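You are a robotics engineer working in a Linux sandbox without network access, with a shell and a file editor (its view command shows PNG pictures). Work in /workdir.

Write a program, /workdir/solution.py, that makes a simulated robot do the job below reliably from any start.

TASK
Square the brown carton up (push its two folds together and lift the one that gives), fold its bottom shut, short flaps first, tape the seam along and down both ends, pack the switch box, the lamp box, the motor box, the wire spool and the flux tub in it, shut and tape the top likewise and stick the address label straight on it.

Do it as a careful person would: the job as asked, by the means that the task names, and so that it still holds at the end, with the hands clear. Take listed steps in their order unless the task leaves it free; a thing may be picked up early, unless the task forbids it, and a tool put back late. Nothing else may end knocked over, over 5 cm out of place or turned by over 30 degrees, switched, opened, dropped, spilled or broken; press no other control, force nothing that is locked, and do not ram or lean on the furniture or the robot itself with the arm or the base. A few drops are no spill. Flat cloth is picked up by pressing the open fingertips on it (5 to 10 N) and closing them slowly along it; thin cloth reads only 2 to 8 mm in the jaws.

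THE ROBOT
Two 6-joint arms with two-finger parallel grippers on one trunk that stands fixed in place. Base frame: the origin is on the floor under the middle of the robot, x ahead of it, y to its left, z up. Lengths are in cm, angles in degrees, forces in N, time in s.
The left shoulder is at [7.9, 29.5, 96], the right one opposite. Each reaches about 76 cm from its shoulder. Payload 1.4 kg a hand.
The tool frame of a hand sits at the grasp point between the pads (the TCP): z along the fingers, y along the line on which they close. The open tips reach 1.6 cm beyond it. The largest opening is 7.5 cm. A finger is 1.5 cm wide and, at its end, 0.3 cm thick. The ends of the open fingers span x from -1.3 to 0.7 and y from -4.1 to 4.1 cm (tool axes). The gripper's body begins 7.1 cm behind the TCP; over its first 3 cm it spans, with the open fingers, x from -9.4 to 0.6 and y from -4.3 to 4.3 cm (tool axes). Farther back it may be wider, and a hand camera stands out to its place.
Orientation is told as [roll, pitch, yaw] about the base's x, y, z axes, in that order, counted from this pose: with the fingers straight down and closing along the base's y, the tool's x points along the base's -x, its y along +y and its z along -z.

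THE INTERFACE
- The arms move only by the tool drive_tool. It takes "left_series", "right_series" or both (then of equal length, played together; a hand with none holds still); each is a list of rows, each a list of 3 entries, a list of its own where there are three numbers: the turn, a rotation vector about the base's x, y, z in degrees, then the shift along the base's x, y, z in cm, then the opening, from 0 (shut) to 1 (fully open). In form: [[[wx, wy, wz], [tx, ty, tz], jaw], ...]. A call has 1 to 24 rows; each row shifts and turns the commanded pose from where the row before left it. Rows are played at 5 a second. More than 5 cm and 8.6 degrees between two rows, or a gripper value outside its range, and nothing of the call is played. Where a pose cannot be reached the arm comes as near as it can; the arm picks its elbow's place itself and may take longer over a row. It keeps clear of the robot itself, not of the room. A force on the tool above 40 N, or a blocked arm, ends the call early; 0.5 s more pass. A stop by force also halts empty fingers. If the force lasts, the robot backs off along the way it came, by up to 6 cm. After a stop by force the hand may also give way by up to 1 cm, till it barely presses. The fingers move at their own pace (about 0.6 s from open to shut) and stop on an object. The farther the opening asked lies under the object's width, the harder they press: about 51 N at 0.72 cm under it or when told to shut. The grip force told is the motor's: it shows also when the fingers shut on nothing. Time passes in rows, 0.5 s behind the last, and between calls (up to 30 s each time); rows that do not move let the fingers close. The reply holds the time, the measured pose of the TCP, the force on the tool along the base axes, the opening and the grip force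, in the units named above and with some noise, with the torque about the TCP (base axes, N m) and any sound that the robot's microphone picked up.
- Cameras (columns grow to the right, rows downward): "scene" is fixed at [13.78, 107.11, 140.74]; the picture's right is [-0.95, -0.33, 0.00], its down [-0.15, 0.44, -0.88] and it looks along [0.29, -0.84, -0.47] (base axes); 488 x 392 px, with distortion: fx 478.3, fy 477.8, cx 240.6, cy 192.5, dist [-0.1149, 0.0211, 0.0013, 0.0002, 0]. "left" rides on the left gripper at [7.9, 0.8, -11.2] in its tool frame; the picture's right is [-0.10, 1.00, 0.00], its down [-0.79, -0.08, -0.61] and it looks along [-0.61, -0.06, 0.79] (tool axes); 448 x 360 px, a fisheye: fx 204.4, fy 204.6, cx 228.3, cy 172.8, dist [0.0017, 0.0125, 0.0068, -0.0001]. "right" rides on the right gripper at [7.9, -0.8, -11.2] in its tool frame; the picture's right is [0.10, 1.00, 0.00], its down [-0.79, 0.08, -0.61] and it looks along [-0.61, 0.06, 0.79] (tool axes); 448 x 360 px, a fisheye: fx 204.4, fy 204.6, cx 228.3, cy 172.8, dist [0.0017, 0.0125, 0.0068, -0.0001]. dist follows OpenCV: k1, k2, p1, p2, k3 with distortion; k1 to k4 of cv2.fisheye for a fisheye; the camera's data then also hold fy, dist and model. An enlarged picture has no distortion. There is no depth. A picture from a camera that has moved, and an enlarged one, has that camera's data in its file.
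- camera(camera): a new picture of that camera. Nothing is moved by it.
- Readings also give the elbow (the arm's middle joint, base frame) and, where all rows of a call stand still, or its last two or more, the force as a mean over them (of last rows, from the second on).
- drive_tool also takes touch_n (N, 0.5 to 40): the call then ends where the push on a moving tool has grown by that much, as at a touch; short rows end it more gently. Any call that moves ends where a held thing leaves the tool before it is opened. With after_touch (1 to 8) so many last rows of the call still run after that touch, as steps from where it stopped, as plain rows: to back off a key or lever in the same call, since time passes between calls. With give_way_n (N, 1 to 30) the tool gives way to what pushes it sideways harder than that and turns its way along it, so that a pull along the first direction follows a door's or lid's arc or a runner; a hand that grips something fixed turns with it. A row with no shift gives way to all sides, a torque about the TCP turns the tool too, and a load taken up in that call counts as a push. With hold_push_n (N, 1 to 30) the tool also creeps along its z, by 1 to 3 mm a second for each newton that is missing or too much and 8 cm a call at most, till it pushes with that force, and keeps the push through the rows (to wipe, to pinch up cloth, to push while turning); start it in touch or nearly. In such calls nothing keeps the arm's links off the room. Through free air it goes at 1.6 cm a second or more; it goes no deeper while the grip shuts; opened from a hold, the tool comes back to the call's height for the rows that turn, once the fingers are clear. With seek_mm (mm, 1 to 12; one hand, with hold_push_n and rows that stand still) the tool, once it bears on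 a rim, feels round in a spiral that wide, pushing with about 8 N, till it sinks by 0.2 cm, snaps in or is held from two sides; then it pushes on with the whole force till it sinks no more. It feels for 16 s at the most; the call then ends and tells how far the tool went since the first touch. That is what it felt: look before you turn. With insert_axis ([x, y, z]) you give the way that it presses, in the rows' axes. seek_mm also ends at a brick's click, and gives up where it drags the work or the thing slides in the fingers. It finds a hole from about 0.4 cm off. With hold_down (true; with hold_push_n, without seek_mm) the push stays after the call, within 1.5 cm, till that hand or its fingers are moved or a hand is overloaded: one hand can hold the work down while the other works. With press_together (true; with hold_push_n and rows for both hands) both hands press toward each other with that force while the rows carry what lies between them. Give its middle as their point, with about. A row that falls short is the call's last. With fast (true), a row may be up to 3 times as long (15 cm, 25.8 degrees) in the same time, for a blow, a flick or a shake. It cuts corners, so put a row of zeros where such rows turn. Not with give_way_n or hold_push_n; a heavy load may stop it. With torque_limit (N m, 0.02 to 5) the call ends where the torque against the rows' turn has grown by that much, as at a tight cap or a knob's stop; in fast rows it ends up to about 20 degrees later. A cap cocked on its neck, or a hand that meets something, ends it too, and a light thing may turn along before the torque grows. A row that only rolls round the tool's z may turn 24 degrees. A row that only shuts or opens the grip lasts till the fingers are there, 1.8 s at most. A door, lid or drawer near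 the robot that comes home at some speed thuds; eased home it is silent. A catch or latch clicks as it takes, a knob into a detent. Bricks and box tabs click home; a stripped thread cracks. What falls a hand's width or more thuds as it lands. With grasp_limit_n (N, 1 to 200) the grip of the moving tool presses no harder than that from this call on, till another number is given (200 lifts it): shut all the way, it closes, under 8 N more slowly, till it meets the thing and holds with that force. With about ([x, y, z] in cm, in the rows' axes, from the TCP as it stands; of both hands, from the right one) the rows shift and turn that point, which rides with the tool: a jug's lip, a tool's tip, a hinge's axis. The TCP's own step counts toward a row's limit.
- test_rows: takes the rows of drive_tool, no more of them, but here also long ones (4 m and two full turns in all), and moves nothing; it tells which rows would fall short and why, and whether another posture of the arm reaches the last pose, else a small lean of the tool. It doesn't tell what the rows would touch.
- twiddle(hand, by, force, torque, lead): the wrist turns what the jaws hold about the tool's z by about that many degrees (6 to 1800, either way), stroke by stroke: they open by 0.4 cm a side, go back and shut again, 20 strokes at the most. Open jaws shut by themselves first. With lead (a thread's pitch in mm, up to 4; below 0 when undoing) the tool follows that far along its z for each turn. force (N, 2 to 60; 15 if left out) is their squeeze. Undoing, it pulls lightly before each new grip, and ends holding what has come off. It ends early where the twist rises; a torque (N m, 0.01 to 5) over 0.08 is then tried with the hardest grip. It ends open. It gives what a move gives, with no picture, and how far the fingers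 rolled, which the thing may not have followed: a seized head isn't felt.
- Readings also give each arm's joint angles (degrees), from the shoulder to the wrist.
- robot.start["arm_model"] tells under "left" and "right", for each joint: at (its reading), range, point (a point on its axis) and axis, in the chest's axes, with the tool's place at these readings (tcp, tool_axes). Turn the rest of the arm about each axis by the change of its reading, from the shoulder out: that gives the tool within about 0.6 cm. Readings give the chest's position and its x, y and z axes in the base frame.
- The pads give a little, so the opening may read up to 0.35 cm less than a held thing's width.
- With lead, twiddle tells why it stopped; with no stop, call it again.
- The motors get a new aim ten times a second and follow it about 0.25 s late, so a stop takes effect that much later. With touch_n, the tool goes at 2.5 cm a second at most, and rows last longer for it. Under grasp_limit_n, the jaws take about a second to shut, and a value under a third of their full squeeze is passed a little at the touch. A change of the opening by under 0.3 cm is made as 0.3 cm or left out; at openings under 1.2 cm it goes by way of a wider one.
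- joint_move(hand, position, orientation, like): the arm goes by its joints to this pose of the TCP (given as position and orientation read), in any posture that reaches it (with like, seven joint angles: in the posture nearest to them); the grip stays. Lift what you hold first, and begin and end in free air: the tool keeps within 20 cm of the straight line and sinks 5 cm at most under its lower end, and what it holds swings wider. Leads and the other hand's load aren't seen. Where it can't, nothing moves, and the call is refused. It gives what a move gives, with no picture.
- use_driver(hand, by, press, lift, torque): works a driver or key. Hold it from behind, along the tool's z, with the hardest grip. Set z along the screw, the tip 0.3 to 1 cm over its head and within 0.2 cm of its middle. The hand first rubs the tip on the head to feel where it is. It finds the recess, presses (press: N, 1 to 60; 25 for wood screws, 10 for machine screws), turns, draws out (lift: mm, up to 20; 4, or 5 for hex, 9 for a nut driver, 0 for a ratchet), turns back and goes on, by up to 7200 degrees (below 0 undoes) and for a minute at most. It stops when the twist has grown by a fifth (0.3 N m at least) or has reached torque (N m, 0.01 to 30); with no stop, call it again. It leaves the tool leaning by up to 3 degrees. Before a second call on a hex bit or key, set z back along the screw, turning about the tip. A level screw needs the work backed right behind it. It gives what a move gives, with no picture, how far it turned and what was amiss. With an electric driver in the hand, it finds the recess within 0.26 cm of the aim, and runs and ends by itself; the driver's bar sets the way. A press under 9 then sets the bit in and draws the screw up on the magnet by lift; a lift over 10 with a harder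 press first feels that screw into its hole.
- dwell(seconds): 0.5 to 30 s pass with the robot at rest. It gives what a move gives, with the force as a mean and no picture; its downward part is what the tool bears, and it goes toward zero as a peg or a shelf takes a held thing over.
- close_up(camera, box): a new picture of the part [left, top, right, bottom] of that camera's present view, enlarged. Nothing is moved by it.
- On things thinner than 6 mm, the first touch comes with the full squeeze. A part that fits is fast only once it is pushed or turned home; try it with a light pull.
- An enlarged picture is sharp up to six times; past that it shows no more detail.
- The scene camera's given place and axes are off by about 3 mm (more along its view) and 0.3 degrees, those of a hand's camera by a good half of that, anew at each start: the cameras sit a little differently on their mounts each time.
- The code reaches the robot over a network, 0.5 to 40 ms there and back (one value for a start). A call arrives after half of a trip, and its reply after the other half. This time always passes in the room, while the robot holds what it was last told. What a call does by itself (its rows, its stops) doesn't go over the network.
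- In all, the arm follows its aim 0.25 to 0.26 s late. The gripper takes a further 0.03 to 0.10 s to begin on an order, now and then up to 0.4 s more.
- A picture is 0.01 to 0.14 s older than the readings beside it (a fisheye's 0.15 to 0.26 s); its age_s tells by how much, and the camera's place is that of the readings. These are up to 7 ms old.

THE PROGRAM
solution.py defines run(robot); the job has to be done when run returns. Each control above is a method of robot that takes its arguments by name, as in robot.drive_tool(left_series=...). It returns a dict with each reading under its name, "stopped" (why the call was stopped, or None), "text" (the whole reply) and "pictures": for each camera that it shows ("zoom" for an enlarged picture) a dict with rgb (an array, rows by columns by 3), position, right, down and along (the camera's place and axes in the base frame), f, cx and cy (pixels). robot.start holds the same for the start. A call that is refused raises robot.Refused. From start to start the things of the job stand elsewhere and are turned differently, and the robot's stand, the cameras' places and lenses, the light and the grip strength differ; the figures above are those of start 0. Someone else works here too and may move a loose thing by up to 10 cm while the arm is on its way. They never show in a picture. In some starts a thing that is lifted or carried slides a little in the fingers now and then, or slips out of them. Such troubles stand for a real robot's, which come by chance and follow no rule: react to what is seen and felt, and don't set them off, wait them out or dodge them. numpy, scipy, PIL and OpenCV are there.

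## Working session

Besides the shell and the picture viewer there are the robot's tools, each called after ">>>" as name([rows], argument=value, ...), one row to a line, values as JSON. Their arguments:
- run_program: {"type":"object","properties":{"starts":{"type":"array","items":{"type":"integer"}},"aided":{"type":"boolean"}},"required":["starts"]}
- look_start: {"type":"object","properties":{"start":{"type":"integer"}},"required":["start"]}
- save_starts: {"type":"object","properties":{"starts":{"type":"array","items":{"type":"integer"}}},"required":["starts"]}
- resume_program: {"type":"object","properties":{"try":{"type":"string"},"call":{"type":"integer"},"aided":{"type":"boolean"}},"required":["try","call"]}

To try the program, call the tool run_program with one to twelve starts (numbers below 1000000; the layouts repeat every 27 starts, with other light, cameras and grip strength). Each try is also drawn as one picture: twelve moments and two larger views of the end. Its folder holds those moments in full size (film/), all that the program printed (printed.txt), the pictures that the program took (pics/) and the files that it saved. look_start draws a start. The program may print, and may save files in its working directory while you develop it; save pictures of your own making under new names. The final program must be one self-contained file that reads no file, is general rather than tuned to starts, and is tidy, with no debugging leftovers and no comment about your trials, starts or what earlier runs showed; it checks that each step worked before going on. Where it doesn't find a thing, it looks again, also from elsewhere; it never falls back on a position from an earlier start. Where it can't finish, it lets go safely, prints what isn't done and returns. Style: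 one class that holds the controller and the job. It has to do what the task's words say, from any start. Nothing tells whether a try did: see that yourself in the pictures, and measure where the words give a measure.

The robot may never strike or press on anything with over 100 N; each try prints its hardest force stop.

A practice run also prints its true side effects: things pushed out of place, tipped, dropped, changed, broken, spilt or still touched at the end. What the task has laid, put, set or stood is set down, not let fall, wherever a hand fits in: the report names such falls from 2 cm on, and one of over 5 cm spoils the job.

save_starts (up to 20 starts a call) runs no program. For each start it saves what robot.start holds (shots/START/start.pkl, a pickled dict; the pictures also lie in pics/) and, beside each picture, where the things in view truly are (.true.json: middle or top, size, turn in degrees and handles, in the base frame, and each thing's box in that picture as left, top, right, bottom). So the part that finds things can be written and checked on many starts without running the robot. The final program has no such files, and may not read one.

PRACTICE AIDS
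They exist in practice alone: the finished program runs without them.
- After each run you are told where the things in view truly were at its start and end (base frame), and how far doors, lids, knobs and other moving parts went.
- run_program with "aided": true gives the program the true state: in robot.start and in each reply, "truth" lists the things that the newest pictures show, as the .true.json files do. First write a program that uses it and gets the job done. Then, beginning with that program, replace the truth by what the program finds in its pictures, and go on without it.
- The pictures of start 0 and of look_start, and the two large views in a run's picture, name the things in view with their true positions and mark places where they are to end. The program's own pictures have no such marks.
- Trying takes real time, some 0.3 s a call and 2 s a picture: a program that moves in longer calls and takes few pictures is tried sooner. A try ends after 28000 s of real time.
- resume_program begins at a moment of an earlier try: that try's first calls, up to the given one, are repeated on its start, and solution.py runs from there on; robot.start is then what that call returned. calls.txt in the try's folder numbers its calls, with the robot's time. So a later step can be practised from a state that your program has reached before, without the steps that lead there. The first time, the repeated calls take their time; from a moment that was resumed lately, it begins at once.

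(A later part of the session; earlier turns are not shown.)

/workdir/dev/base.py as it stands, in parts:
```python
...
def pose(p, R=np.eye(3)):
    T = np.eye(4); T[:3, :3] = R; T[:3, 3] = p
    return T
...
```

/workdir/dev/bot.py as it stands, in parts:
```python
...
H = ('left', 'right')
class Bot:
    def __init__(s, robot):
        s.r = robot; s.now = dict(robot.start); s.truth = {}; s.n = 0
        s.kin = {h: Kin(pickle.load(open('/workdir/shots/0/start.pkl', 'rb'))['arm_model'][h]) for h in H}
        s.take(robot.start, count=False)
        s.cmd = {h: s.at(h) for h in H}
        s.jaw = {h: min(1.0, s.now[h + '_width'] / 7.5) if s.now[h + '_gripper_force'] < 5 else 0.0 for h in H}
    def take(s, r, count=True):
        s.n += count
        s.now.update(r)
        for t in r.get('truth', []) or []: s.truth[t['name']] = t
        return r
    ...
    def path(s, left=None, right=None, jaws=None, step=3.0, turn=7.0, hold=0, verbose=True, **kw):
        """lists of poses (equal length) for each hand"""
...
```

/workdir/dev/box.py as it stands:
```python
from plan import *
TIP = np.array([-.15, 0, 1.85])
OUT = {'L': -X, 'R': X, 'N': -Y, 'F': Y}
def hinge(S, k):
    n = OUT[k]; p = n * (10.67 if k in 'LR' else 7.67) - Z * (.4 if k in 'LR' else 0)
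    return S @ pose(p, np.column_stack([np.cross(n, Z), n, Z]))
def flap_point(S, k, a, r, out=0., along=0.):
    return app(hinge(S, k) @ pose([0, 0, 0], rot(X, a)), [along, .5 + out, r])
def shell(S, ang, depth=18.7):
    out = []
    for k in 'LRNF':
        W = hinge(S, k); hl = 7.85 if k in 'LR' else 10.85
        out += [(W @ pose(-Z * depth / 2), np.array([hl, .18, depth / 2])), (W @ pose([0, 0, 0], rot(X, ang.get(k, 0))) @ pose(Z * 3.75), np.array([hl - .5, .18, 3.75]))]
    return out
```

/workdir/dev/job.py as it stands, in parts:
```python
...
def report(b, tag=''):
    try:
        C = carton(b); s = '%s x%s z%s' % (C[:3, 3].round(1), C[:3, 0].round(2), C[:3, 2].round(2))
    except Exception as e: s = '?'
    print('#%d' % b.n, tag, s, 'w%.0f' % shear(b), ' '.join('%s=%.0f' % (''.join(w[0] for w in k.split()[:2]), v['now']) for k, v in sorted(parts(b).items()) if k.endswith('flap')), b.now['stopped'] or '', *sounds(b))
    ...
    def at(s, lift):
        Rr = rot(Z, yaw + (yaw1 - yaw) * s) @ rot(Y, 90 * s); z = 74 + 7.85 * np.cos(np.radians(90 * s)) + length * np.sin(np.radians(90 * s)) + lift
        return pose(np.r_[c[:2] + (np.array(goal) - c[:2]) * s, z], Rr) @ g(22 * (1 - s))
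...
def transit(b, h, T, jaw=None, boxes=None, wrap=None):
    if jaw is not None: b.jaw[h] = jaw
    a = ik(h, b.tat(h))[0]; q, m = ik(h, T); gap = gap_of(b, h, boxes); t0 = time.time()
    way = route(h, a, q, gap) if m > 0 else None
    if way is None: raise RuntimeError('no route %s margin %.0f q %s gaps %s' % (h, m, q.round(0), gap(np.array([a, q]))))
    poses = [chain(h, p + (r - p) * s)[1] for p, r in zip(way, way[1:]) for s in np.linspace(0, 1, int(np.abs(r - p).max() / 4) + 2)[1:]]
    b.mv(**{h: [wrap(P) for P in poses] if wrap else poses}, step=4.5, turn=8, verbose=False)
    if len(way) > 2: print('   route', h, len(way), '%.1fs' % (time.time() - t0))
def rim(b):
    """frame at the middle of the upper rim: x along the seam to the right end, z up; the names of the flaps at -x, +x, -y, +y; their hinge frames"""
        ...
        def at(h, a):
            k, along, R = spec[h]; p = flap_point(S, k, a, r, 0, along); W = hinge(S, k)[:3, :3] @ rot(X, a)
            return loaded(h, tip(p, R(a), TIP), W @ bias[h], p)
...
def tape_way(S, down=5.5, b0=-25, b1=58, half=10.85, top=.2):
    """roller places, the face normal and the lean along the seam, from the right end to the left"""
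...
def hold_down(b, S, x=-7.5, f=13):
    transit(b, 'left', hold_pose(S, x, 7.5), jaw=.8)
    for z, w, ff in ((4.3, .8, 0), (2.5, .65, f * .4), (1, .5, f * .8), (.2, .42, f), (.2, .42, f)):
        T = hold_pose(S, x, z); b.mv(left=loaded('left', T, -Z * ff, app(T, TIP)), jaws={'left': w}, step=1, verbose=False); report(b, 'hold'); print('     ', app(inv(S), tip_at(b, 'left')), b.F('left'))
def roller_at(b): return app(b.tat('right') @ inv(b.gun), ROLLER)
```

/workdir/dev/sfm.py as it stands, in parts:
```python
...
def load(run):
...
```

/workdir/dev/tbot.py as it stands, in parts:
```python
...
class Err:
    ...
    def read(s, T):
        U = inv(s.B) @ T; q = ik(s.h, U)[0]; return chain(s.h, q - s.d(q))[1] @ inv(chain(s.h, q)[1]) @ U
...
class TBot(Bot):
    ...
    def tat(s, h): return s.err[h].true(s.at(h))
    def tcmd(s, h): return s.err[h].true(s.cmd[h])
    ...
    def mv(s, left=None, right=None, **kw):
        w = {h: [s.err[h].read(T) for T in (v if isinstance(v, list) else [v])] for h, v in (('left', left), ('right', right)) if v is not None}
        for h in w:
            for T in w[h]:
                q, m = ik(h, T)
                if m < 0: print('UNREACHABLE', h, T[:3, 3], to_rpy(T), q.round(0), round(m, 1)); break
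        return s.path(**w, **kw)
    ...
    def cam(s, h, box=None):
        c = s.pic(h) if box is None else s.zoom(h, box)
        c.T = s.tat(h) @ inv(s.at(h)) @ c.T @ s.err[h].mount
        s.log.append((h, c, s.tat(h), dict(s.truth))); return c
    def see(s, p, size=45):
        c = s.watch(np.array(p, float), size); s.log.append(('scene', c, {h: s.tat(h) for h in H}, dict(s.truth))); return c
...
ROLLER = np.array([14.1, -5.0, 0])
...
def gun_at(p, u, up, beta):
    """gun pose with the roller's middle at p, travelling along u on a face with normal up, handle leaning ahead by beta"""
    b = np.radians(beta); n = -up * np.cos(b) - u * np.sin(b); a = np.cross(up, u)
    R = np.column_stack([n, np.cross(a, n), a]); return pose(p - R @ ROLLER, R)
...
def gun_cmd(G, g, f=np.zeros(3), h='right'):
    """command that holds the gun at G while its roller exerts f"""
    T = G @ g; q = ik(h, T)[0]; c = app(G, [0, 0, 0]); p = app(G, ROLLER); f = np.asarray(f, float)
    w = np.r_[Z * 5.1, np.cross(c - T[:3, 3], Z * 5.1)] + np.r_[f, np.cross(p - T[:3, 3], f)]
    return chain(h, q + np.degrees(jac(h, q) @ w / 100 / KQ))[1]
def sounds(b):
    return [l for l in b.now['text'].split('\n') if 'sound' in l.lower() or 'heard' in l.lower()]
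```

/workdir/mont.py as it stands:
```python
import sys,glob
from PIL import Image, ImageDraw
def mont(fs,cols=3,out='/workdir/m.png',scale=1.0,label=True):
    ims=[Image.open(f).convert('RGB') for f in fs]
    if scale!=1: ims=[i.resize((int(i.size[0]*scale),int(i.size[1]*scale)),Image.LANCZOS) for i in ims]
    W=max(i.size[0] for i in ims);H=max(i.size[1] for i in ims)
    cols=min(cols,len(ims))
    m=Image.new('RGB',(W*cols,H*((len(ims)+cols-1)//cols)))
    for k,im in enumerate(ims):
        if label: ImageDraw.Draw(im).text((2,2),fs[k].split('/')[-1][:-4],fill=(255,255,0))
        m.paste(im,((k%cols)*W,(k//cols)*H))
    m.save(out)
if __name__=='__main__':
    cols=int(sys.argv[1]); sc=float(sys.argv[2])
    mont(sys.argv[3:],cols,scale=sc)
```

>>> resume_program(try="046_start1", call=142, aided=true)

```text
start 1: the program ran to its end; ended at 247 s after 25 calls; force stops 0; side effects: parcel goods was pushed out of place; parcel back bottom is still touched; parcel front bottom is still touched; parcel gun is still touched; picture: runs/047_start1/film.png
truly, at the start (base frame, cm): brown carton middle [52.3, 15.6, 74.2], turned -91.0 degrees; switch box middle [48.6, 40.3, 75.6], turned -82.0 degrees; brown carton inside top [47.3, 15.6, 81.8], turned -91.0 degrees; lamp box middle [56.7, 44.7, 75.7], turned 7.0 degrees; motor box middle [56.8, 37.1, 76.1], turned 2.0 degrees; wire spool middle [40.8, 43.7, 75.8], turned 95.0 degrees; flux tub middle [41.6, 35.7, 76.3], turned -85.0 degrees; address label middle [60.3, -36.1, 81.5], turned -87.0 degrees; brown carton back bottom flap middle [42.8, 0.7, 75.1], turned to 0.0 degrees (shut 90.0, open 0.0); brown carton front bottom flap middle [42.9, 15.7, 74.2], turned to 0.0 degrees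 (shut 90.0, open 0.0); brown carton left bottom flap middle [43.3, 18.7, 74.8], turned to 0.0 degrees (shut 90.0, open 0.0); brown carton back wall middle [52.1, 0.6, 75.1], turned to 178.0 degrees (shut 90.0, open 0.0); brown carton left wall middle [52.3, 18.6, 74.8], turned to 2.0 degrees (shut 90.0, open 0.0); order tray middle [49.1, 40.3, 74.6], turned -85.0 degrees; blue tape gun middle [51.7, -18.1, 76.9], turned 11.0 degrees; brown carton back top flap middle [61.5, 0.5, 75.1], turned to 0.0 degrees (shut 90.0, open 0.0)
truly, at the end (base frame, cm): brown carton middle [41.6, -3.8, 87.1], turned -31.0 degrees; switch box middle [48.7, 51.7, 75.6], turned -81.0 degrees; brown carton inside top [45.6, 2.8, 92.1], turned -31.0 degrees; lamp box middle [56.6, 58.8, 75.7], turned 5.0 degrees; motor box middle [56.1, 54.8, 76.1], turned 3.0 degrees; wire spool middle [40.9, 54.9, 75.8], turned 96.0 degrees; flux tub middle [41.7, 47.5, 76.3], turned -73.0 degrees; address label middle [60.3, -36.1, 81.5], turned -87.0 degrees; brown carton left bottom flap middle [39.7, 6.4, 92.3], turned to 90.1 degrees (shut 90.0, open 0.0); brown carton left wall middle [36.5, 8.4, 87.1], turned to 89.7 degrees (shut 90.0, open 0.0); blue tape gun middle [61.7, -6.9, 105.8], turned 140.0 degrees; brown carton back bottom flap middle [47.6, 6.1, 92.7], turned to 90.3 degrees (shut 90.0, open 0.0); brown carton front bottom flap middle [43.6, -0.5, 92.7], turned to 90.3 degrees (shut 90.0, open 0.0); brown carton back wall middle [49.6, 9.3, 87.1], turned to 90.3 degrees (shut 90.0, open 0.0); brown carton left top flap middle [36.5, 8.4, 78.1], turned to 0.0 degrees (shut 90.0, open 0.0); brown carton back top flap middle [49.6, 9.3, 77.8], turned to 1.0 degrees (shut 90.0,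 open 0.0)
truly, parts that move: brown carton back bottom flap turns from 90 (shut) to 0 (open) degrees: 0 at the start, 0 to 90.3 on the way, 90.3 at the end; brown carton front bottom flap turns from 90 (shut) to 0 (open) degrees: 0 at the start, 0 to 90.3 on the way, 90.3 at the end; brown carton left bottom flap turns from 90 (shut) to 0 (open) degrees: 0 at the start, 0 to 90.1 on the way, 90.1 at the end; brown carton back wall turns from 90 (shut) to 0 (open) degrees: 178 at the start, 89.9 to 178 on the way, 90.3 at the end; brown carton left wall turns from 90 (shut) to 0 (open) degrees: 2 at the start, 2 to 90.1 on the way, 89.7 at the end; brown carton back top flap turns from 90 (shut) to 0 (open) degrees: 0 at the start, 0 to 1 on the way, 1 at the end; brown carton front top flap turns from 90 (shut) to 0 (open) degrees: 0.6 at the start, 0.6 to 0.6 on the way, 0.6 at the end; brown carton left top flap turns from 90 (shut) to 0 (open) degrees: 0 at the start, 0 to 0 on the way, 0 at the end
b=68 lb=88 lt=0 rb=91 
      [-7.9  -0.07  2.34] [ 1.5 -0.8  5.3]
#6 hold [45.5  2.9 87.2] x[ 0.85 -0.52  0.01] z[ 0.01 -0.   -1.  ] w90 bb=89 bt=1 fb=89 lb=90 lt=0 rb=91 
      [-8.28 -0.1   0.22] [ 1.9 -1.1  7.6]
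#7 hold [45.6  2.8 87.1] x[ 0.85 -0.52 -0.  ] z[-0.  0. -1.] w90 bb=90 bt=1 fb=90 lb=90 lt=0 rb=91 
      [-8.24 -0.04 -0.06] [-1.  -0.2 14.3]
#8 hold [45.6  2.8 87.1] x[ 0.85 -0.52 -0.  ] z[-0.  0. -1.] w90 bb=90 bt=1 fb=90 lb=90 lt=0 rb=91 
      [-8.26 -0.05 -0.06] [-0.4  0.5 13.9]
   SHORT ['right hand out of reach, approached as far as the arm can: row 2 (row 2: the arm is stretched; short by 0.5 cm and 4.0 degrees)']
   route right 3 18.0s
#11 tape 0 [45.6  2.8 87.1] x[ 0.85 -0.52 -0.  ] z[-0.  0. -1.] w90 bb=90 bt=1 fb=90 lb=90 lt=0 rb=91 
      [15.23  2.05 -0.94] [12.05  0.   -5.3 ] [-8.1 -1.  -6.4]
#12 tape 0 [45.6  2.8 87.1] x[ 0.85 -0.52 -0.  ] z[-0.  0. -1.] w90 bb=90 bt=1 fb=90 lb=90 lt=0 rb=91 
      [11.89  1.03 -2.36] [12.05  0.   -5.3 ] [ 0.1 -1.8 -5.3]
['switch box', 'lamp box', 'motor box', 'wire spool', 'flux tub', 'blue tape gun', 'label feeder', 'address label']
#15 tape 1 [45.6  2.8 87.1] x[ 0.85 -0.52 -0.  ] z[-0.  0. -1.] w90 bb=90 bt=1 fb=90 lb=90 lt=0 
      [11.93  1.27 -0.23] [12.05  0.   -3.47] [-7.8 -1.7 -5.6]
#16 tape 2 [45.6  2.8 87.1] x[ 0.85 -0.52 -0.  ] z[-0.  0. -1.] w90 bb=90 bt=1 fb=90 lb=90 lt=0 
      [10.29  0.87  1.97] [12.05  0.   -1.63] [ 0.1 -0.3 -4.3]
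#17 tape 3 [45.6  2.8 87.1] x[ 0.85 -0.52 -0.  ] z[-0.  0. -1.] w90 bb=90 bt=1 fb=90 lb=90 lt=0 
      [10.1   0.86  4.12] [12.05  0.    0.2 ] [-13.6  -2.1  -8.8]
#18 tape 4 [45.6  2.8 87.1] x[ 0.85 -0.52 -0.  ] z[-0.  0. -1.] w90 bb=90 bt=1 fb=90 lb=90 lt=0 
      [10.44  0.86  3.97] [11.89  0.    0.8 ] [ 7.3  1.5 -2.1]
#19 tape 5 [45.6  2.8 87.1] x[ 0.85 -0.52 -0.  ] z[-0.  0. -1.] w90 bb=90 bt=1 fb=90 lb=90 lt=0 
      [11.6   1.14  3.41] [11.45  0.    1.24] [ 2.   0.8 -3.5]
#20 tape 6 [45.6  2.8 87.1] x[ 0.85 -0.52 -0.  ] z[-0.  0. -1.] w90 bb=90 bt=1 fb=90 lb=90 lt=0 
      [13.34  1.16  1.5 ] [10.85  0.    1.4 ] [10.5  1.  -2.7]
#21 tape 7 [45.6  2.8 87.1] x[ 0.85 -0.52 -0.  ] z[-0.  0. -1.] w90 bb=90 bt=1 fb=90 lb=90 lt=0 
      [11.29  0.99  1.37] [8.88 0.   1.4 ] [ 8.7  1.3 -2.1]
#22 tape 8 [45.6  2.8 87.1] x[ 0.85 -0.52 -0.  ] z[-0.  0. -1.] w90 bb=90 bt=1 fb=90 lb=90 lt=0 
      [9.44 1.1  1.62] [6.9 0.  1.4] [12.   1.8 -0.6]
['switch box', 'lamp box', 'motor box', 'wire spool', 'flux tub', 'blue tape gun', 'label feeder', 'address label']
```

```bash
cd /workdir; ls runs/047_start1/pics/*.png; python3 mont.py 3 1.1 $(ls runs/047_start1/pics/*.png | tail -5)
```

```text
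runs/047_start1/pics/187_right.png
runs/047_start1/pics/188_scene.png
runs/047_start1/pics/189_zoom.png
runs/047_start1/pics/201_right.png
runs/047_start1/pics/202_zoom.png
runs/047_start1/pics/212_right.png
runs/047_start1/pics/213_left.png
runs/047_start1/pics/214_zoom.png
```

View /workdir/m.png

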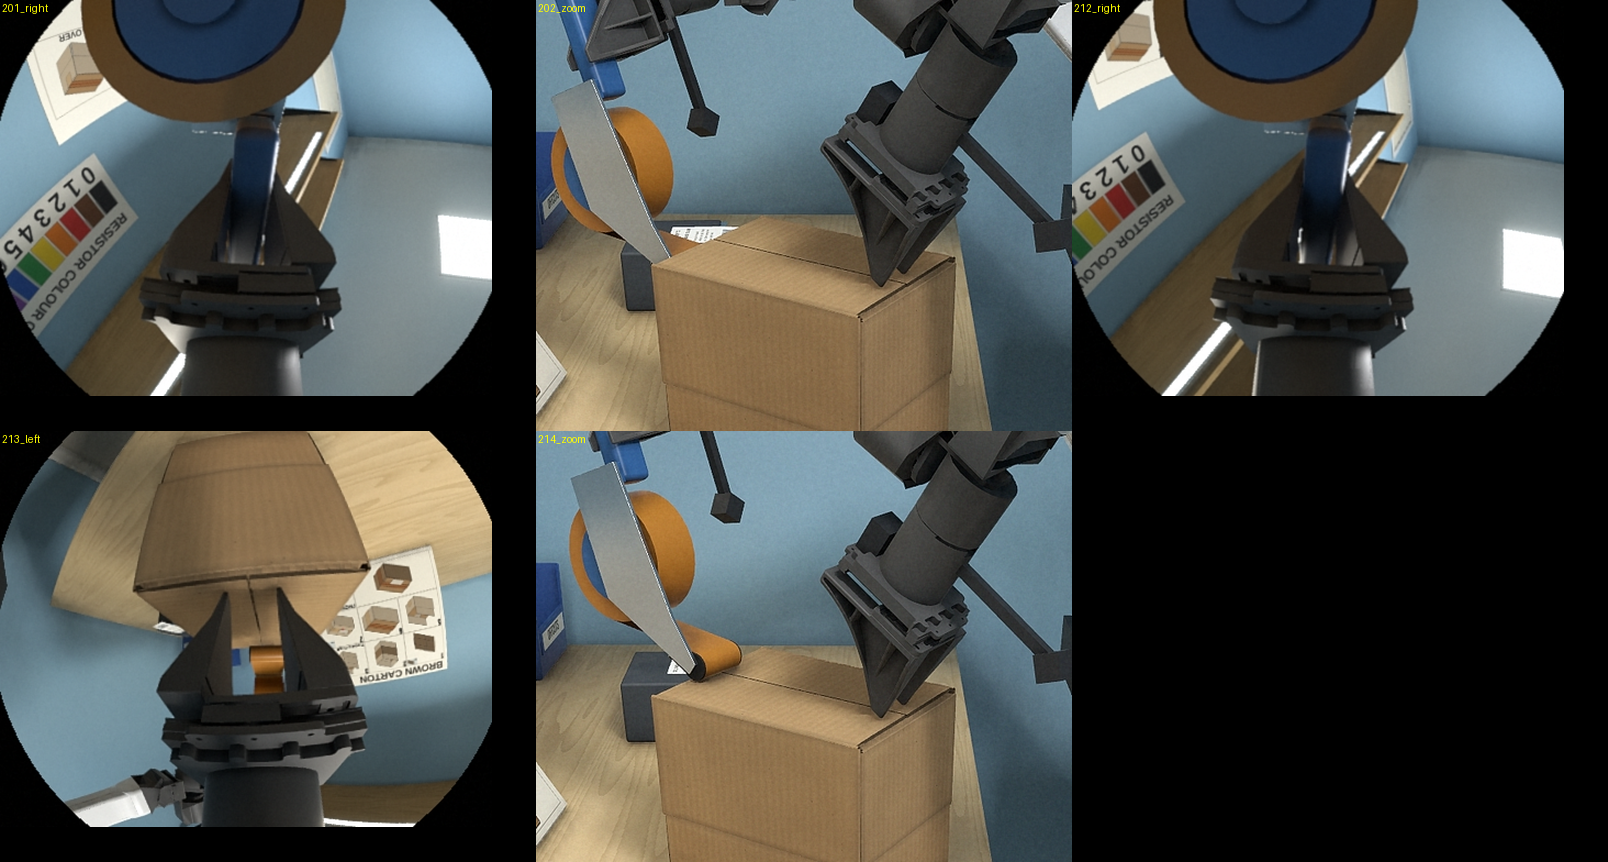

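```bash
cd /workdir; cat > solution.py <<'EOF'
import sys; sys.path.insert(0,'/workdir/dev')
from job import *
def run(robot):
    b=TBot(robot,1); b.jaw['right']=0; b.jaw['left']=0; b.gun=g=pickle.load(open('/workdir/gun1.pkl','rb')); b.see([42,4,86],70)
    S=pose([41,-2,102],rot(Z,-45)); W=tape_way(S,down=3); u=-S[:3,0]
    transit(b,'left',pose([25,50,100],rpy(0,-10,40)))
    p,n,be=W[0]; transit(b,'right',gun_at(p+n*3,u,Z,be)@g)
    D=[]
    def log(tag):
        qc=ik('right',b.cmd['right'])[0]; q=b.q('right'); qm=ik('right',b.at('right'))[0]; T=b.tat('right'); c=app(T@inv(g),[0,0,0]); tq=jac('right',q)@np.r_[-Z*4.9,np.cross(c-T[:3,3],-Z*4.9)]/100
        D.append((qc,qm,q,tq,b.F('right'),b.now['right_wrist_torque'])); print(tag,(qm-qc).round(1),tq.round(2),(roller_at(b)-app(b.tcmd('right')@inv(g),ROLLER)).round(1),b.F('right'))
    for k in list(range(0,22,2))+list(range(18,-1,-3)):
        p,n,be=W[k]; b.mv(right=gun_at(p,u,Z,be)@g,step=1.5,turn=5,verbose=False); log(k)
        if k in (4,14): b.take(robot.dwell(seconds=6)); log('dw')
    pickle.dump(D,open('D.pkl','wb'))
EOF
```

```text
(no output)
```

>>> resume_program(try="046_start1", call=142, aided=true)

```text
start 1: the program ran to its end; ended at 268 s after 25 calls; force stops 0; side effects: parcel goods was pushed out of place; parcel gun is still touched; picture: runs/048_start1/film.png
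truly, at the start (base frame, cm): brown carton middle [52.3, 15.6, 74.2], turned -91.0 degrees; switch box middle [48.6, 40.3, 75.6], turned -82.0 degrees; brown carton inside top [47.3, 15.6, 81.8], turned -91.0 degrees; lamp box middle [56.7, 44.7, 75.7], turned 7.0 degrees; motor box middle [56.8, 37.1, 76.1], turned 2.0 degrees; wire spool middle [40.8, 43.7, 75.8], turned 95.0 degrees; flux tub middle [41.6, 35.7, 76.3], turned -85.0 degrees; address label middle [60.3, -36.1, 81.5], turned -87.0 degrees; brown carton back bottom flap middle [42.8, 0.7, 75.1], turned to 0.0 degrees (shut 90.0, open 0.0); brown carton front bottom flap middle [42.9, 15.7, 74.2], turned to 0.0 degrees (shut 90.0, open 0.0); brown carton left bottom flap middle [43.3, 18.7, 74.8], turned to 0.0 degrees (shut 90.0, open 0.0); brown carton back wall middle [52.1, 0.6, 75.1], turned to 178.0 degrees (shut 90.0, open 0.0); brown carton left wall middle [52.3, 18.6, 74.8], turned to 2.0 degrees (shut 90.0, open 0.0); order tray middle [49.1, 40.3, 74.6], turned -85.0 degrees; blue tape gun middle [51.7, -18.1, 76.9], turned 11.0 degrees; brown carton back top flap middle [61.5, 0.5, 75.1], turned to 0.0 degrees (shut 90.0, open 0.0)
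truly, at the end (base frame, cm): brown carton middle [41.6, -3.7, 87.1], turned -32.0 degrees; switch box middle [48.7, 51.7, 75.6], turned -81.0 degrees; lamp box middle [56.6, 58.8, 75.7], turned 5.0 degrees; motor box middle [56.1, 54.8, 76.1], turned 3.0 degrees; wire spool middle [40.9, 54.9, 75.8], turned 96.0 degrees; flux tub middle [41.7, 47.5, 76.3], turned -73.0 degrees; blue tape gun middle [57.3, -19.0, 107.8], turned 149.0 degrees; brown carton right bottom flap middle [51.5, -0.8, 92.2], turned to 91.1 degrees (shut 90.0, open 0.0); brown carton front bottom flap middle [43.2, -1.2, 95.1], turned to 50.7 degrees (shut 90.0, open 0.0); brown carton back bottom flap middle [48.1, 6.8, 95.1], turned to 50.7 degrees (shut 90.0, open 0.0); order tray middle [49.2, 51.8, 74.6], turned -84.0 degrees; brown carton left bottom flap middle [39.8, 6.5, 92.5], turned to 87.6 degrees (shut 90.0, open 0.0); brown carton back wall middle [49.7, 9.4, 87.1], turned to 89.9 degrees (shut 90.0, open 0.0); label feeder middle [64.1, -35.9, 77.7], turned -87.0 degrees; brown carton left wall middle [36.6, 8.5, 87.1], turned to 90.1 degrees (shut 90.0, open 0.0)
truly, parts that move: brown carton back bottom flap turns from 90 (shut) to 0 (open) degrees: 0 at the start, 0 to 50.7 on the way, 50.7 at the end; brown carton front bottom flap turns from 90 (shut) to 0 (open) degrees: 0 at the start, 0 to 50.7 on the way, 50.7 at the end; brown carton left bottom flap turns from 90 (shut) to 0 (open) degrees: 0 at the start, 0 to 87.6 on the way, 87.6 at the end; brown carton back wall turns from 90 (shut) to 0 (open) degrees: 178 at the start, 89.9 to 178 on the way, 89.9 at the end; brown carton left wall turns from 90 (shut) to 0 (open) degrees: 2 at the start, 2 to 90.1 on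 the way, 90.1 at the end; brown carton back top flap turns from 90 (shut) to 0 (open) degrees: 0 at the start, 0 to 0 on the way, 0 at the end; brown carton right bottom flap turns from 90 (shut) to 0 (open) degrees: 91.1 at the start, 91.1 to 91.1 on the way, 91.1 at the end; brown carton front top flap turns from 90 (shut) to 0 (open) degrees: 0.6 at the start, 0.6 to 0.6 on the way, 0.6 at the end
   route right 3 14.1s
0 [ -0.3   6.5 -12.9  18.6   1.4  -5.5] [ 0.    2.45  1.88  0.66  0.23 -0.16] [-0.8 -1.8 -1.2] [ 8.9 -1.6  0.2]
2 [ -0.4   7.  -14.5  18.9   1.3  -5.5] [ 0.    2.46  1.87  0.67  0.22 -0.16] [-0.7 -1.8 -0.8] [-7.   0.7 -9.1]
4 [ -0.4   7.9 -15.7  19.3   1.3  -5.5] [ 0.    2.46  1.84  0.67  0.22 -0.16] [-0.6 -1.8 -1. ] [-2.9  0.  -6.4]
dw [ -0.4   7.9 -15.6  19.3   1.3  -5.6] [ 0.    2.46  1.84  0.67  0.22 -0.16] [-0.6 -1.8 -1. ] [-1.6  0.7 -4.7]
6 [ -0.4   8.7 -15.7  19.    1.2  -5.4] [ 0.    2.44  1.84  0.67  0.22 -0.16] [-0.4 -1.8 -1.5] [ 0.   0.4 -5.9]
8 [ -0.7   7.2 -13.2  17.7   0.7  -4.6] [ 0.    2.33  1.9   0.71  0.21 -0.16] [-0.8 -1.9 -1.2] [ 6.5 -0.1 -0.3]
10 [ -0.6   6.5 -11.   15.7   1.5  -2.1] [ 0.    2.22  2.06  0.9   0.1  -0.02] [-1.6 -2.1 -1.7] [ 1.6  0.4 -2. ]
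12 [-0.9  5.2 -8.2 13.6  1.5  1.2] [ 0.    2.1   2.15  0.99 -0.05  0.17] [-2.2 -2.6 -2.4] [ 3.2  0.5 -0.8]
14 [-0.7  3.8 -6.  10.7  2.2  3.2] [ 0.    1.99  2.03  0.83 -0.17  0.35] [-1.3 -2.3 -1.9] [ 0.1  3.  -0.9]
dw [-0.7  3.8 -5.9 10.7  2.2  3.2] [ 0.    1.99  2.04  0.84 -0.17  0.35] [-1.4 -2.2 -2. ] [ 0.1 -0.2 -2.8]
16 [-0.8  2.3 -3.9  7.7  2.4  4. ] [ 0.    1.98  1.82  0.58 -0.19  0.46] [-0.6 -1.5 -1.3] [ 0.4 -6.7 -7. ]
18 [-0.9  2.1 -2.7  5.7  2.5  3.6] [ 0.    2.02  1.74  0.5  -0.18  0.48] [-0.3 -1.4 -1.4] [-0.3 -8.1 -6.4]
20 [-0.9  1.8 -3.1  5.8  2.5  3.5] [ 0.    2.03  1.72  0.49 -0.17  0.48] [-0.2 -1.3 -1. ] [ 0.8 -3.6 -4.8]
18 [-0.7  2.6 -2.6  5.4  2.7  3.7] [ 0.    2.03  1.73  0.5  -0.18  0.48] [-0.4 -1.2 -1.8] [-0.2  0.1 -5.9]
15 [-0.6  3.2 -4.4  8.8  2.4  3.5] [ 0.    1.98  1.93  0.7  -0.2   0.42] [-0.9 -1.9 -1.9] [-0.5  2.3 -4.3]
12 [-0.1  5.1 -7.9 13.1  2.5  0.8] [ 0.    2.09  2.15  0.99 -0.06  0.18] [-2.2 -2.5 -2.4] [-5.5 -3.2 -9.2]
9 [ -0.4   6.1 -11.4  17.    1.5  -3.6] [ 0.    2.26  1.97  0.79  0.17 -0.11] [-1.4 -1.9 -1.3] [ 1.3  0.4 -2.9]
6 [  0.1   8.1 -15.8  19.5   1.7  -5.3] [ 0.    2.43  1.85  0.68  0.22 -0.16] [-0.7 -1.5 -1. ] [-10.3   0.3 -10.6]
3 [  0.1   7.6 -15.9  20.    2.   -5.3] [ 0.    2.46  1.85  0.67  0.22 -0.16] [-0.7 -1.5 -0.7] [ 0.5  0.4 -2.1]
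0 [ -0.1   6.7 -13.3  19.    1.8  -5.3] [ 0.    2.46  1.88  0.66  0.23 -0.17] [-0.8 -1.6 -1.2] [ 3.2  0.1 -0.6]
```

```bash
cd /workdir; mkdir -p state; python3 - <<'EOF'
s=open('dev/bot.py').read()
s=s.replace("""class Bot:
    def __init__(s, robot):
        s.r = robot;""","""import os, atexit, hashlib
class Spy:
    def __init__(s, robot, bot): s.robot = robot; s.bot = bot
    def __getattr__(s, k):
        f = getattr(s.robot, k)
        if not callable(f): return f
        def call(**kw): s.bot.dump(); return f(**kw)
        return call
class Bot:
    def key(s): return '/workdir/state/' + hashlib.md5(repr([round(s.now['time_s'], 1)] + [list(s.now[h + '_position']) for h in H]).encode()).hexdigest()[:12]
    def dump(s): pickle.dump({k: getattr(s, k) for k in ('cmd', 'jaw', 'gun', 'truth', 'memo') if hasattr(s, k)}, open(s.key(), 'wb'))
    def resync(s, *hands):
        for h in hands or H:
            s.take(s.r.joint_move(hand=h, position=list(s.now[h + '_position']), orientation=list(s.now[h + '_orientation']))) if not setattr(s, '_T', s.at(h)) else 0; s.cmd[h] = s._T
    def __init__(s, robot):
        s.r = Spy(robot, s); s.memo = {};""")
s=s.replace("""    def take(s, r, count=True):""","""        if os.path.exists(s.key()) and s.now['time_s'] > 0: s.__dict__.update(pickle.load(open(s.key(), 'rb')))
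        elif s.now['time_s'] > 0: print('NO SAVED STATE')
        atexit.register(s.dump)
    def take(s, r, count=True):""")
open('dev/bot.py','w').write(s)
EOF
sed -i 's/    S=pose(\[41/    b.resync(); S=pose([41/' solution.py; sed -i 's/list(range(0,22,2))+list(range(18,-1,-3))/list(range(0,22,3))+list(range(18,-1,-3))/; /dwell/d' solution.py
```

```text
(no output)
```

>>> resume_program(try="046_start1", call=142, aided=true)

```text
start 1: the program ran to its end; ended at 255 s after 22 calls; force stops 0; side effects: parcel goods was pushed out of place; parcel gun is still touched; picture: runs/049_start1/film.png
truly, at the start (base frame, cm): brown carton middle [52.3, 15.6, 74.2], turned -91.0 degrees; switch box middle [48.6, 40.3, 75.6], turned -82.0 degrees; brown carton inside top [47.3, 15.6, 81.8], turned -91.0 degrees; lamp box middle [56.7, 44.7, 75.7], turned 7.0 degrees; motor box middle [56.8, 37.1, 76.1], turned 2.0 degrees; wire spool middle [40.8, 43.7, 75.8], turned 95.0 degrees; flux tub middle [41.6, 35.7, 76.3], turned -85.0 degrees; address label middle [60.3, -36.1, 81.5], turned -87.0 degrees; brown carton back bottom flap middle [42.8, 0.7, 75.1], turned to 0.0 degrees (shut 90.0, open 0.0); brown carton front bottom flap middle [42.9, 15.7, 74.2], turned to 0.0 degrees (shut 90.0, open 0.0); brown carton left bottom flap middle [43.3, 18.7, 74.8], turned to 0.0 degrees (shut 90.0, open 0.0); brown carton back wall middle [52.1, 0.6, 75.1], turned to 178.0 degrees (shut 90.0, open 0.0); brown carton left wall middle [52.3, 18.6, 74.8], turned to 2.0 degrees (shut 90.0, open 0.0); order tray middle [49.1, 40.3, 74.6], turned -85.0 degrees; blue tape gun middle [51.7, -18.1, 76.9], turned 11.0 degrees; brown carton back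 top flap middle [61.5, 0.5, 75.1], turned to 0.0 degrees (shut 90.0, open 0.0)
truly, at the end (base frame, cm): brown carton middle [41.6, -3.7, 87.1], turned -32.0 degrees; switch box middle [48.7, 51.7, 75.6], turned -81.0 degrees; lamp box middle [56.6, 58.8, 75.7], turned 5.0 degrees; motor box middle [56.1, 54.8, 76.1], turned 3.0 degrees; wire spool middle [40.9, 54.9, 75.8], turned 96.0 degrees; flux tub middle [41.7, 47.5, 76.3], turned -73.0 degrees; blue tape gun middle [56.3, -18.1, 106.7], turned 142.0 degrees; brown carton front bottom flap middle [43.2, -1.2, 95.1], turned to 50.7 degrees (shut 90.0, open 0.0); brown carton back bottom flap middle [48.1, 6.8, 95.1], turned to 50.7 degrees (shut 90.0, open 0.0); order tray middle [49.2, 51.8, 74.6], turned -84.0 degrees; brown carton left bottom flap middle [39.8, 6.5, 92.5], turned to 87.6 degrees (shut 90.0, open 0.0); brown carton back wall middle [49.7, 9.4, 87.1], turned to 89.9 degrees (shut 90.0, open 0.0); label feeder middle [64.1, -35.9, 77.7], turned -87.0 degrees; brown carton left wall middle [36.6, 8.5, 87.1], turned to 90.1 degrees (shut 90.0, open 0.0)
truly, parts that move: brown carton back bottom flap turns from 90 (shut) to 0 (open) degrees: 0 at the start, 0 to 50.7 on the way, 50.7 at the end; brown carton front bottom flap turns from 90 (shut) to 0 (open) degrees: 0 at the start, 0 to 50.7 on the way, 50.7 at the end; brown carton left bottom flap turns from 90 (shut) to 0 (open) degrees: 0 at the start, 0 to 87.6 on the way, 87.6 at the end; brown carton back wall turns from 90 (shut) to 0 (open) degrees: 178 at the start, 89.9 to 178 on the way, 89.9 at the end; brown carton left wall turns from 90 (shut) to 0 (open) degrees: 2 at the start, 2 to 90.1 on the way, 90.1 at the end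; brown carton back top flap turns from 90 (shut) to 0 (open) degrees: 0 at the start, 0 to 0 on the way, 0 at the end; brown carton right bottom flap turns from 90 (shut) to 0 (open) degrees: 91.1 at the start, 91.1 to 91.1 on the way, 91.1 at the end; brown carton front top flap turns from 90 (shut) to 0 (open) degrees: 0.6 at the start, 0.6 to 0.6 on the way, 0.6 at the end
NO SAVED STATE
   route right 3 14.0s
0 [-0.1  1.8  1.1  3.4  0.6 -1.2] [ 0.    2.42  1.94  0.71  0.18 -0.17] [-1.2 -0.4 -2.6] [ 4.2 -1.1 -2.4]
3 [ 0.   1.2  1.7  2.7  0.8 -1.2] [ 0.    2.42  1.95  0.72  0.17 -0.16] [-1.  -0.3 -2.5] [-0.7  0.5 -5.2]
6 [ 0.1  1.8  1.8  2.7  0.7 -1.2] [ 0.    2.4   1.94  0.72  0.17 -0.17] [-1.  -0.3 -3. ] [-0.2 -0.4 -6.6]
9 [-0.1  1.4  1.4  3.6  0.4 -0.6] [ 0.    2.24  2.06  0.84  0.14 -0.12] [-1.6 -0.6 -2.8] [-3.1 -1.2 -7.9]
12 [-0.2  1.4  1.5  5.  -0.8  1. ] [ 0.    2.09  2.23  1.04 -0.04  0.17] [-2.5 -1.5 -4.1] [ 0.1 -1.  -5.4]
15 [-0.   1.1  1.5  3.7 -0.8  2.7] [ 0.    1.98  1.99  0.75 -0.17  0.41] [-1.3 -0.9 -3.3] [ 3.3  2.7 -2.7]
18 [-0.1  0.8  1.3  2.7 -1.   3.1] [ 0.    2.04  1.78  0.56 -0.17  0.48] [-0.6 -0.2 -2.5] [-0.6  3.  -3.1]
21 [-0.2  0.8  0.7  2.7 -0.9  2.9] [ 0.    2.05  1.76  0.55 -0.17  0.48] [-0.5 -0.1 -2.2] [-0.2  1.2 -2. ]
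18 [ 0.1  1.4  1.5  2.  -0.9  2.9] [ 0.    2.05  1.78  0.55 -0.17  0.48] [-0.7 -0.  -2.9] [-0.7  1.6 -5.2]
15 [-0.1  1.5  1.2  3.  -0.7  2.2] [ 0.    2.    1.99  0.76 -0.17  0.42] [-1.  -0.6 -3.1] [-0.4  1.6 -4.9]
12 [0.3 1.2 1.6 4.9 0.3 0.7] [ 0.    2.09  2.23  1.04 -0.04  0.18] [-2.5 -1.5 -4. ] [-1.4 -0.3 -5.9]
9 [-0.1  0.8  1.7  4.7  0.7 -0.9] [ 0.    2.23  2.05  0.83  0.14 -0.12] [-2.  -0.8 -2.8] [-5.1 -0.4 -7.5]
6 [ 0.1  1.   1.3  3.9  1.  -1.3] [ 0.    2.38  1.94  0.72  0.17 -0.16] [-1.3 -0.3 -2.3] [-6.3  0.4 -6. ]
3 [ 0.2  1.1  0.8  4.1  1.1 -1.2] [ 0.    2.42  1.94  0.71  0.17 -0.16] [-1.3 -0.2 -2.1] [-1.1  0.9 -3.4]
0 [ 0.2  1.7  0.6  4.3  1.  -1.2] [ 0.    2.42  1.94  0.71  0.18 -0.17] [-1.3 -0.2 -2.4] [ 2.6  0.6 -3.3]
```

```bash
cd /workdir; sed -i 's/Z \* 5.1, np.cross(c - T\[:3, 3\], Z \* 5.1)/Z * 4.5, np.cross(c - T[:3, 3], Z * 4.5)/' dev/tbot.py; cat > solution.py <<'EOF'
import sys; sys.path.insert(0,'/workdir/dev')
from job import *
def run(robot):
    b=TBot(robot,1); b.see([42,4,86],70); report(b); b.jaw['right']=0; b.jaw['left']=0; b.gun=g=pickle.load(open('/workdir/gun1.pkl','rb')); b.resync()
    S,F=rim(b); W=tape_way(S,b0=-20); u=-S[:3,0]; b.memo['S']=S
    hold_down(b,S)
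    p,n,be=W[0]
    transit(b,'right',gun_at(p+n*2.5,u,Z,be)@g,wrap=lambda P: gun_cmd(P@inv(g),g))
    def go(k,f,gap=0):
        p,n,be=W[k]; b.mv(right=gun_cmd(gun_at(p+n*gap,u,Z,be),g,-n*f),step=.8,verbose=False); print(k,app(inv(S),roller_at(b)),app(inv(S),p),b.F('right'),*sounds(b))
    go(0,0,1); go(0,3); b.cam('right'); b.see(S[:3,3]+Z*3,45); print([k for k in b.truth if 'carton' not in k])
    for k in range(1,6): go(k,3)
    report(b)
    for k in range(6,10): go(k,5)
    b.cam('right'); b.cam('left'); b.see(S[:3,3]+Z*3,45); print([k for k in b.truth if 'carton' not in k]); report(b)
EOF
```

```text
(no output)
```

>>> resume_program(try="046_start1", call=142, aided=true)

```text
start 1: the program ran to its end; ended at 249 s after 28 calls; force stops 0; side effects: parcel goods was pushed out of place; parcel back bottom is still touched; parcel front bottom is still touched; parcel gun is still touched; picture: runs/050_start1/film.png
truly, at the start (base frame, cm): brown carton middle [52.3, 15.6, 74.2], turned -91.0 degrees; switch box middle [48.6, 40.3, 75.6], turned -82.0 degrees; brown carton inside top [47.3, 15.6, 81.8], turned -91.0 degrees; lamp box middle [56.7, 44.7, 75.7], turned 7.0 degrees; motor box middle [56.8, 37.1, 76.1], turned 2.0 degrees; wire spool middle [40.8, 43.7, 75.8], turned 95.0 degrees; flux tub middle [41.6, 35.7, 76.3], turned -85.0 degrees; address label middle [60.3, -36.1, 81.5], turned -87.0 degrees; brown carton back bottom flap middle [42.8, 0.7, 75.1], turned to 0.0 degrees (shut 90.0, open 0.0); brown carton front bottom flap middle [42.9, 15.7, 74.2], turned to 0.0 degrees (shut 90.0, open 0.0); brown carton left bottom flap middle [43.3, 18.7, 74.8], turned to 0.0 degrees (shut 90.0, open 0.0);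 brown carton back wall middle [52.1, 0.6, 75.1], turned to 178.0 degrees (shut 90.0, open 0.0); brown carton left wall middle [52.3, 18.6, 74.8], turned to 2.0 degrees (shut 90.0, open 0.0); order tray middle [49.1, 40.3, 74.6], turned -85.0 degrees; blue tape gun middle [51.7, -18.1, 76.9], turned 11.0 degrees; brown carton back top flap middle [61.5, 0.5, 75.1], turned to 0.0 degrees (shut 90.0, open 0.0)
truly, at the end (base frame, cm): brown carton middle [41.6, -3.5, 87.2], turned -32.0 degrees; switch box middle [48.7, 51.7, 75.6], turned -81.0 degrees; brown carton inside top [45.6, 3.0, 92.1], turned -32.0 degrees; lamp box middle [56.6, 58.8, 75.7], turned 5.0 degrees; motor box middle [56.1, 54.8, 76.1], turned 3.0 degrees; wire spool middle [40.9, 54.9, 75.8], turned 96.0 degrees; flux tub middle [41.7, 47.5, 76.3], turned -73.0 degrees; address label middle [60.3, -36.1, 81.5], turned -87.0 degrees; brown carton left bottom flap middle [39.7, 6.6, 92.3], turned to 90.7 degrees (shut 90.0, open 0.0); brown carton left wall middle [36.5, 8.6, 87.1], turned to 89.5 degrees (shut 90.0, open 0.0); blue tape gun middle [60.8, -7.9, 104.4], turned 147.0 degrees; brown carton front bottom flap middle [43.5, -0.3, 92.7], turned to 90.4 degrees (shut 90.0, open 0.0); brown carton back bottom flap middle [47.7, 6.3, 92.7], turned to 90.4 degrees (shut 90.0, open 0.0); brown carton back wall middle [49.7, 9.5, 87.2], turned to 90.5 degrees (shut 90.0, open 0.0); brown carton right bottom flap middle [51.5, -0.6, 92.3], turned to 91.1 degrees (shut 90.0, open 0.0); brown carton left top flap middle [36.6, 8.6, 78.1], turned to 0.0 degrees (shut 90.0, open 0.0)
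truly, parts that move: brown carton back bottom flap turns from 90 (shut) to 0 (open) degrees: 0 at the start, 0 to 90.4 on the way, 90.4 at the end; brown carton front bottom flap turns from 90 (shut) to 0 (open) degrees: 0 at the start, 0 to 90.4 on the way, 90.4 at the end; brown carton left bottom flap turns from 90 (shut) to 0 (open) degrees: 0 at the start, 0 to 90.7 on the way, 90.7 at the end; brown carton back wall turns from 90 (shut) to 0 (open) degrees: 178 at the start, 89.9 to 178 on the way, 90.5 at the end; brown carton left wall turns from 90 (shut) to 0 (open) degrees: 2 at the start, 2 to 90.1 on the way, 89.5 at the end; brown carton back top flap turns from 90 (shut) to 0 (open) degrees: 0 at the start, 0 to 1.6 on the way, 1.6 at the end; brown carton right bottom flap turns from 90 (shut) to 0 (open) degrees: 91.1 at the start, 91.1 to 91.1 on the way, 91.1 at the end; brown carton front top flap turns from 90 (shut) to 0 (open) degrees: 0.6 at the start, 0.3 to 0.6 on the way, 0.3 at the end
#2  [45.6  2.8 87.1] x[ 0.85 -0.53  0.  ] z[-0. -0. -1.] w90 bb=51 fb=51 ft=1 lb=88 rb=91 
   route left 3 6.8s
#6 hold [45.6  2.9 87.1] x[ 0.85 -0.53 -0.  ] z[-0.  0. -1.] w90 bb=51 fb=51 lb=88 lt=0 rb=91 
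      [-7.5  -0.07  4.44] [ 0.8 -0.4  0.8]
#7 hold [45.7  2.9 87.1] x[ 0.85 -0.53 -0.  ] z[-0.  0. -1.] w90 bb=68 fb=68 lb=88 lt=0 rb=91 
      [-7.81  0.13  2.29] [-2.5  0.6  5.1]
#8 hold [45.5  2.9 87.2] x[ 0.85 -0.52  0.01] z[ 0.01 -0.   -1.  ] w90 bb=89 bt=1 fb=90 lb=90 lt=0 rb=91 
      [-8.21 -0.02  0.12] [ 0.9 -0.8  8.4]
#9 hold [45.7  3.  87.1] x[ 0.85 -0.53 -0.  ] z[-0. -0. -1.] w90 bb=90 fb=90 ft=0 lb=90 lt=0 rb=91 
      [-8.19 -0.06 -0.08] [ 0.4  0.9 13.9]
#10 hold [45.7  3.  87.1] x[ 0.85 -0.53 -0.  ] z[-0. -0. -1.] w90 bb=90 fb=90 ft=0 lb=90 lt=0 rb=91 
      [-8.17 -0.02 -0.09] [-0.6  0.5 14.8]
   route right 3 17.9s
0 [13.3  -0.07 -5.67] [12.05  0.   -5.3 ] [ 6.7 -0.2 -3.2]
0 [11.79 -0.1  -5.22] [12.05  0.   -5.3 ] [12.9 -1.  -4. ]
['switch box', 'lamp box', 'motor box', 'wire spool', 'flux tub', 'blue tape gun', 'address label']
1 [11.81 -0.13 -3.83] [12.05  0.   -3.47] [ 0.8 -1.5 -5.1]
2 [11.79 -0.14 -1.99] [12.05  0.   -1.63] [-2.8 -3.  -5.9]
3 [11.78 -0.12 -0.03] [12.05  0.    0.2 ] [-9.  -3.7 -6.5]
4 [11.8  -0.29  0.04] [11.89  0.    0.8 ] [-8.  -1.8 -6.5]
5 [11.9  -0.45 -0.34] [11.45  0.    1.24] [13.1  0.7 -0.3]
#21  [45.7  3.  87.1] x[ 0.85 -0.53 -0.  ] z[-0.  0. -1.] w90 bb=90 fb=90 lb=90 lt=0 rb=91 
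6 [12.01 -0.71 -1.81] [10.85  0.    1.4 ] [-2.  -0.8 -4.6]
7 [11.91 -0.53 -1.91] [8.88 0.   1.4 ] [13.9  0.2 -1. ]
8 [11.82 -0.28 -1.9 ] [6.9 0.  1.4] [ 8.2 -1.  -3.1]
9 [11.66 -0.31 -1.66] [4.93 0.   1.4 ] [ 6.4 -2.3 -2.7] heard: rip
['switch box', 'lamp box', 'motor box', 'wire spool', 'flux tub', 'blue tape gun', 'address label']
#28  [45.6  3.  87.2] x[ 0.85 -0.52  0.  ] z[ 0. -0. -1.] w90 bb=90 fb=90 lb=91 lt=0 rb=91
```

```bash
cd /workdir; python3 mont.py 3 1.1 $(ls runs/050_start1/pics/*.png | tail -5)
```

```text
(no output)
```

View /workdir/m.png

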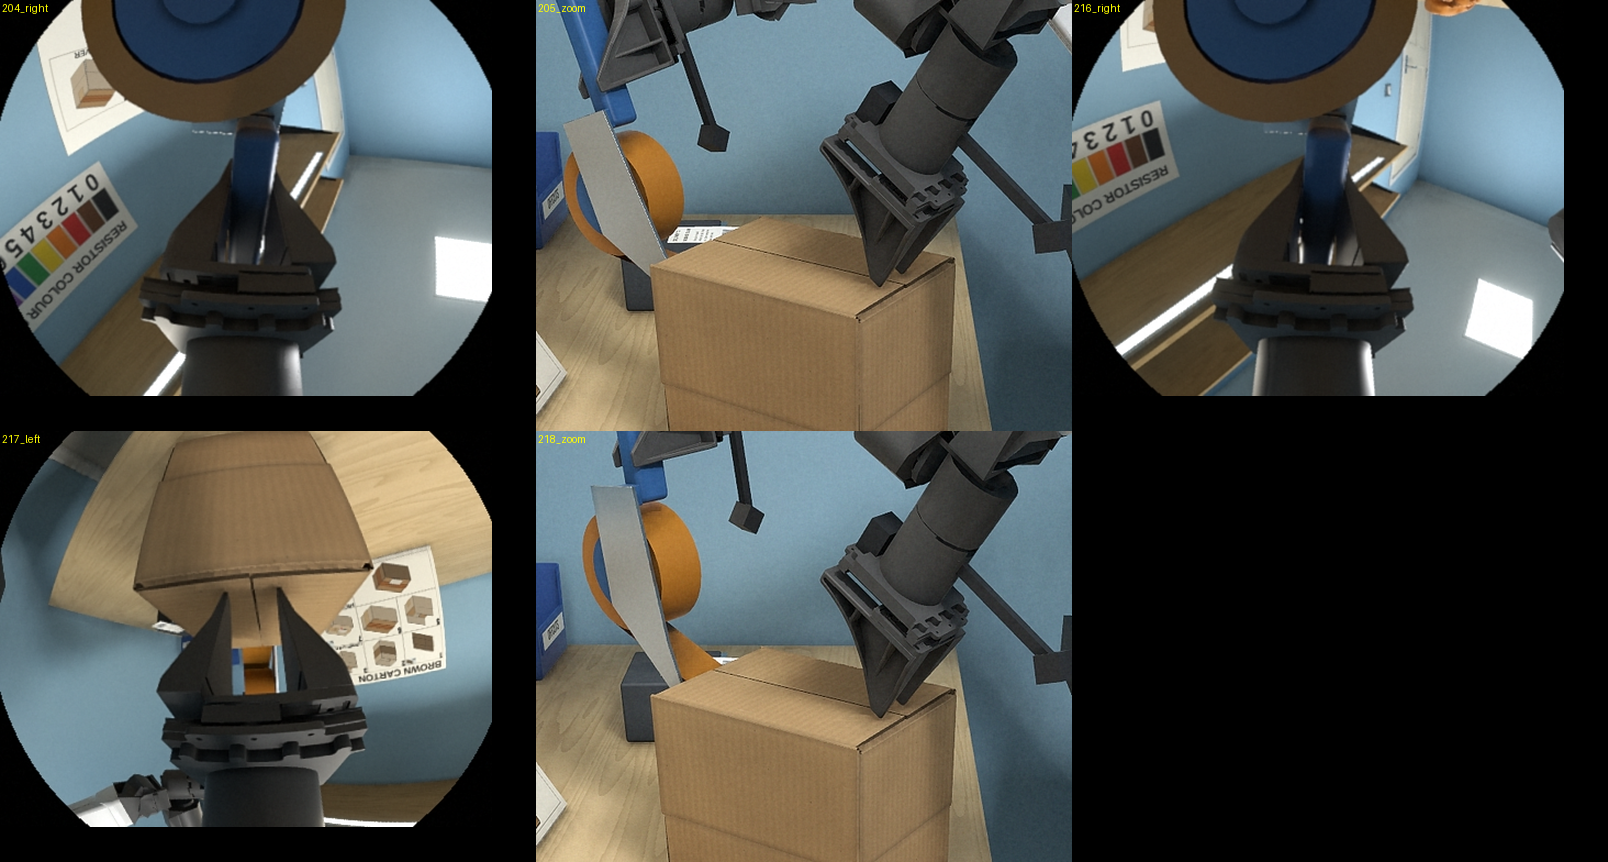

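```bash
cd /workdir; cat >> dev/job.py <<'EOF'
def roll_to(b, x, z, be, fx=0, fz=0, step=.8, y=0):
    S = b.memo['S']; p = app(S, [x, y, z]); f = S[:3, :3] @ [fx, 0, fz]
    b.mv(right=gun_cmd(gun_at(p, -S[:3, 0], Z, be), b.gun, f), step=step, turn=4, verbose=False)
    G = inv(S) @ b.tat('right') @ inv(b.gun)
    print('#%d' % b.n, (x, z, be, fx, fz), app(G, ROLLER).round(1), 'be %.0f' % np.degrees(np.arctan2(G[0, 0], -G[2, 0])), 'ax', G[:3, 2].round(2), b.F('right'), b.now['stopped'] or '', *sounds(b))
EOF
cat > solution.py <<'EOF'
import sys; sys.path.insert(0,'/workdir/dev')
from job import *
def run(robot):
    b=TBot(robot,1); S=b.memo['S']
    roll_to(b,12,-1,-20,-8,2); print(b.now['text'][:1500].split('truth')[0][-500:])
    roll_to(b,12,1,-20,-6,2); roll_to(b,11,2,-20,-3,2); b.see(S[:3,3]+Z*3,35)
    roll_to(b,9,1.6,-20,-2,0); roll_to(b,7,1.4,-20,-2,-6); roll_to(b,4,1.4,-20,-2,-8); b.see(S[:3,3]+Z*3,35); roll_to(b,2,1.4,-20,-2,-8); b.see(S[:3,3]+Z*3,35); report(b)
    print([k for k in b.truth if 'carton' not in k])
EOF
tail -1 runs/050_start1/calls.txt
```

```text
170 248.7 s close_up
```

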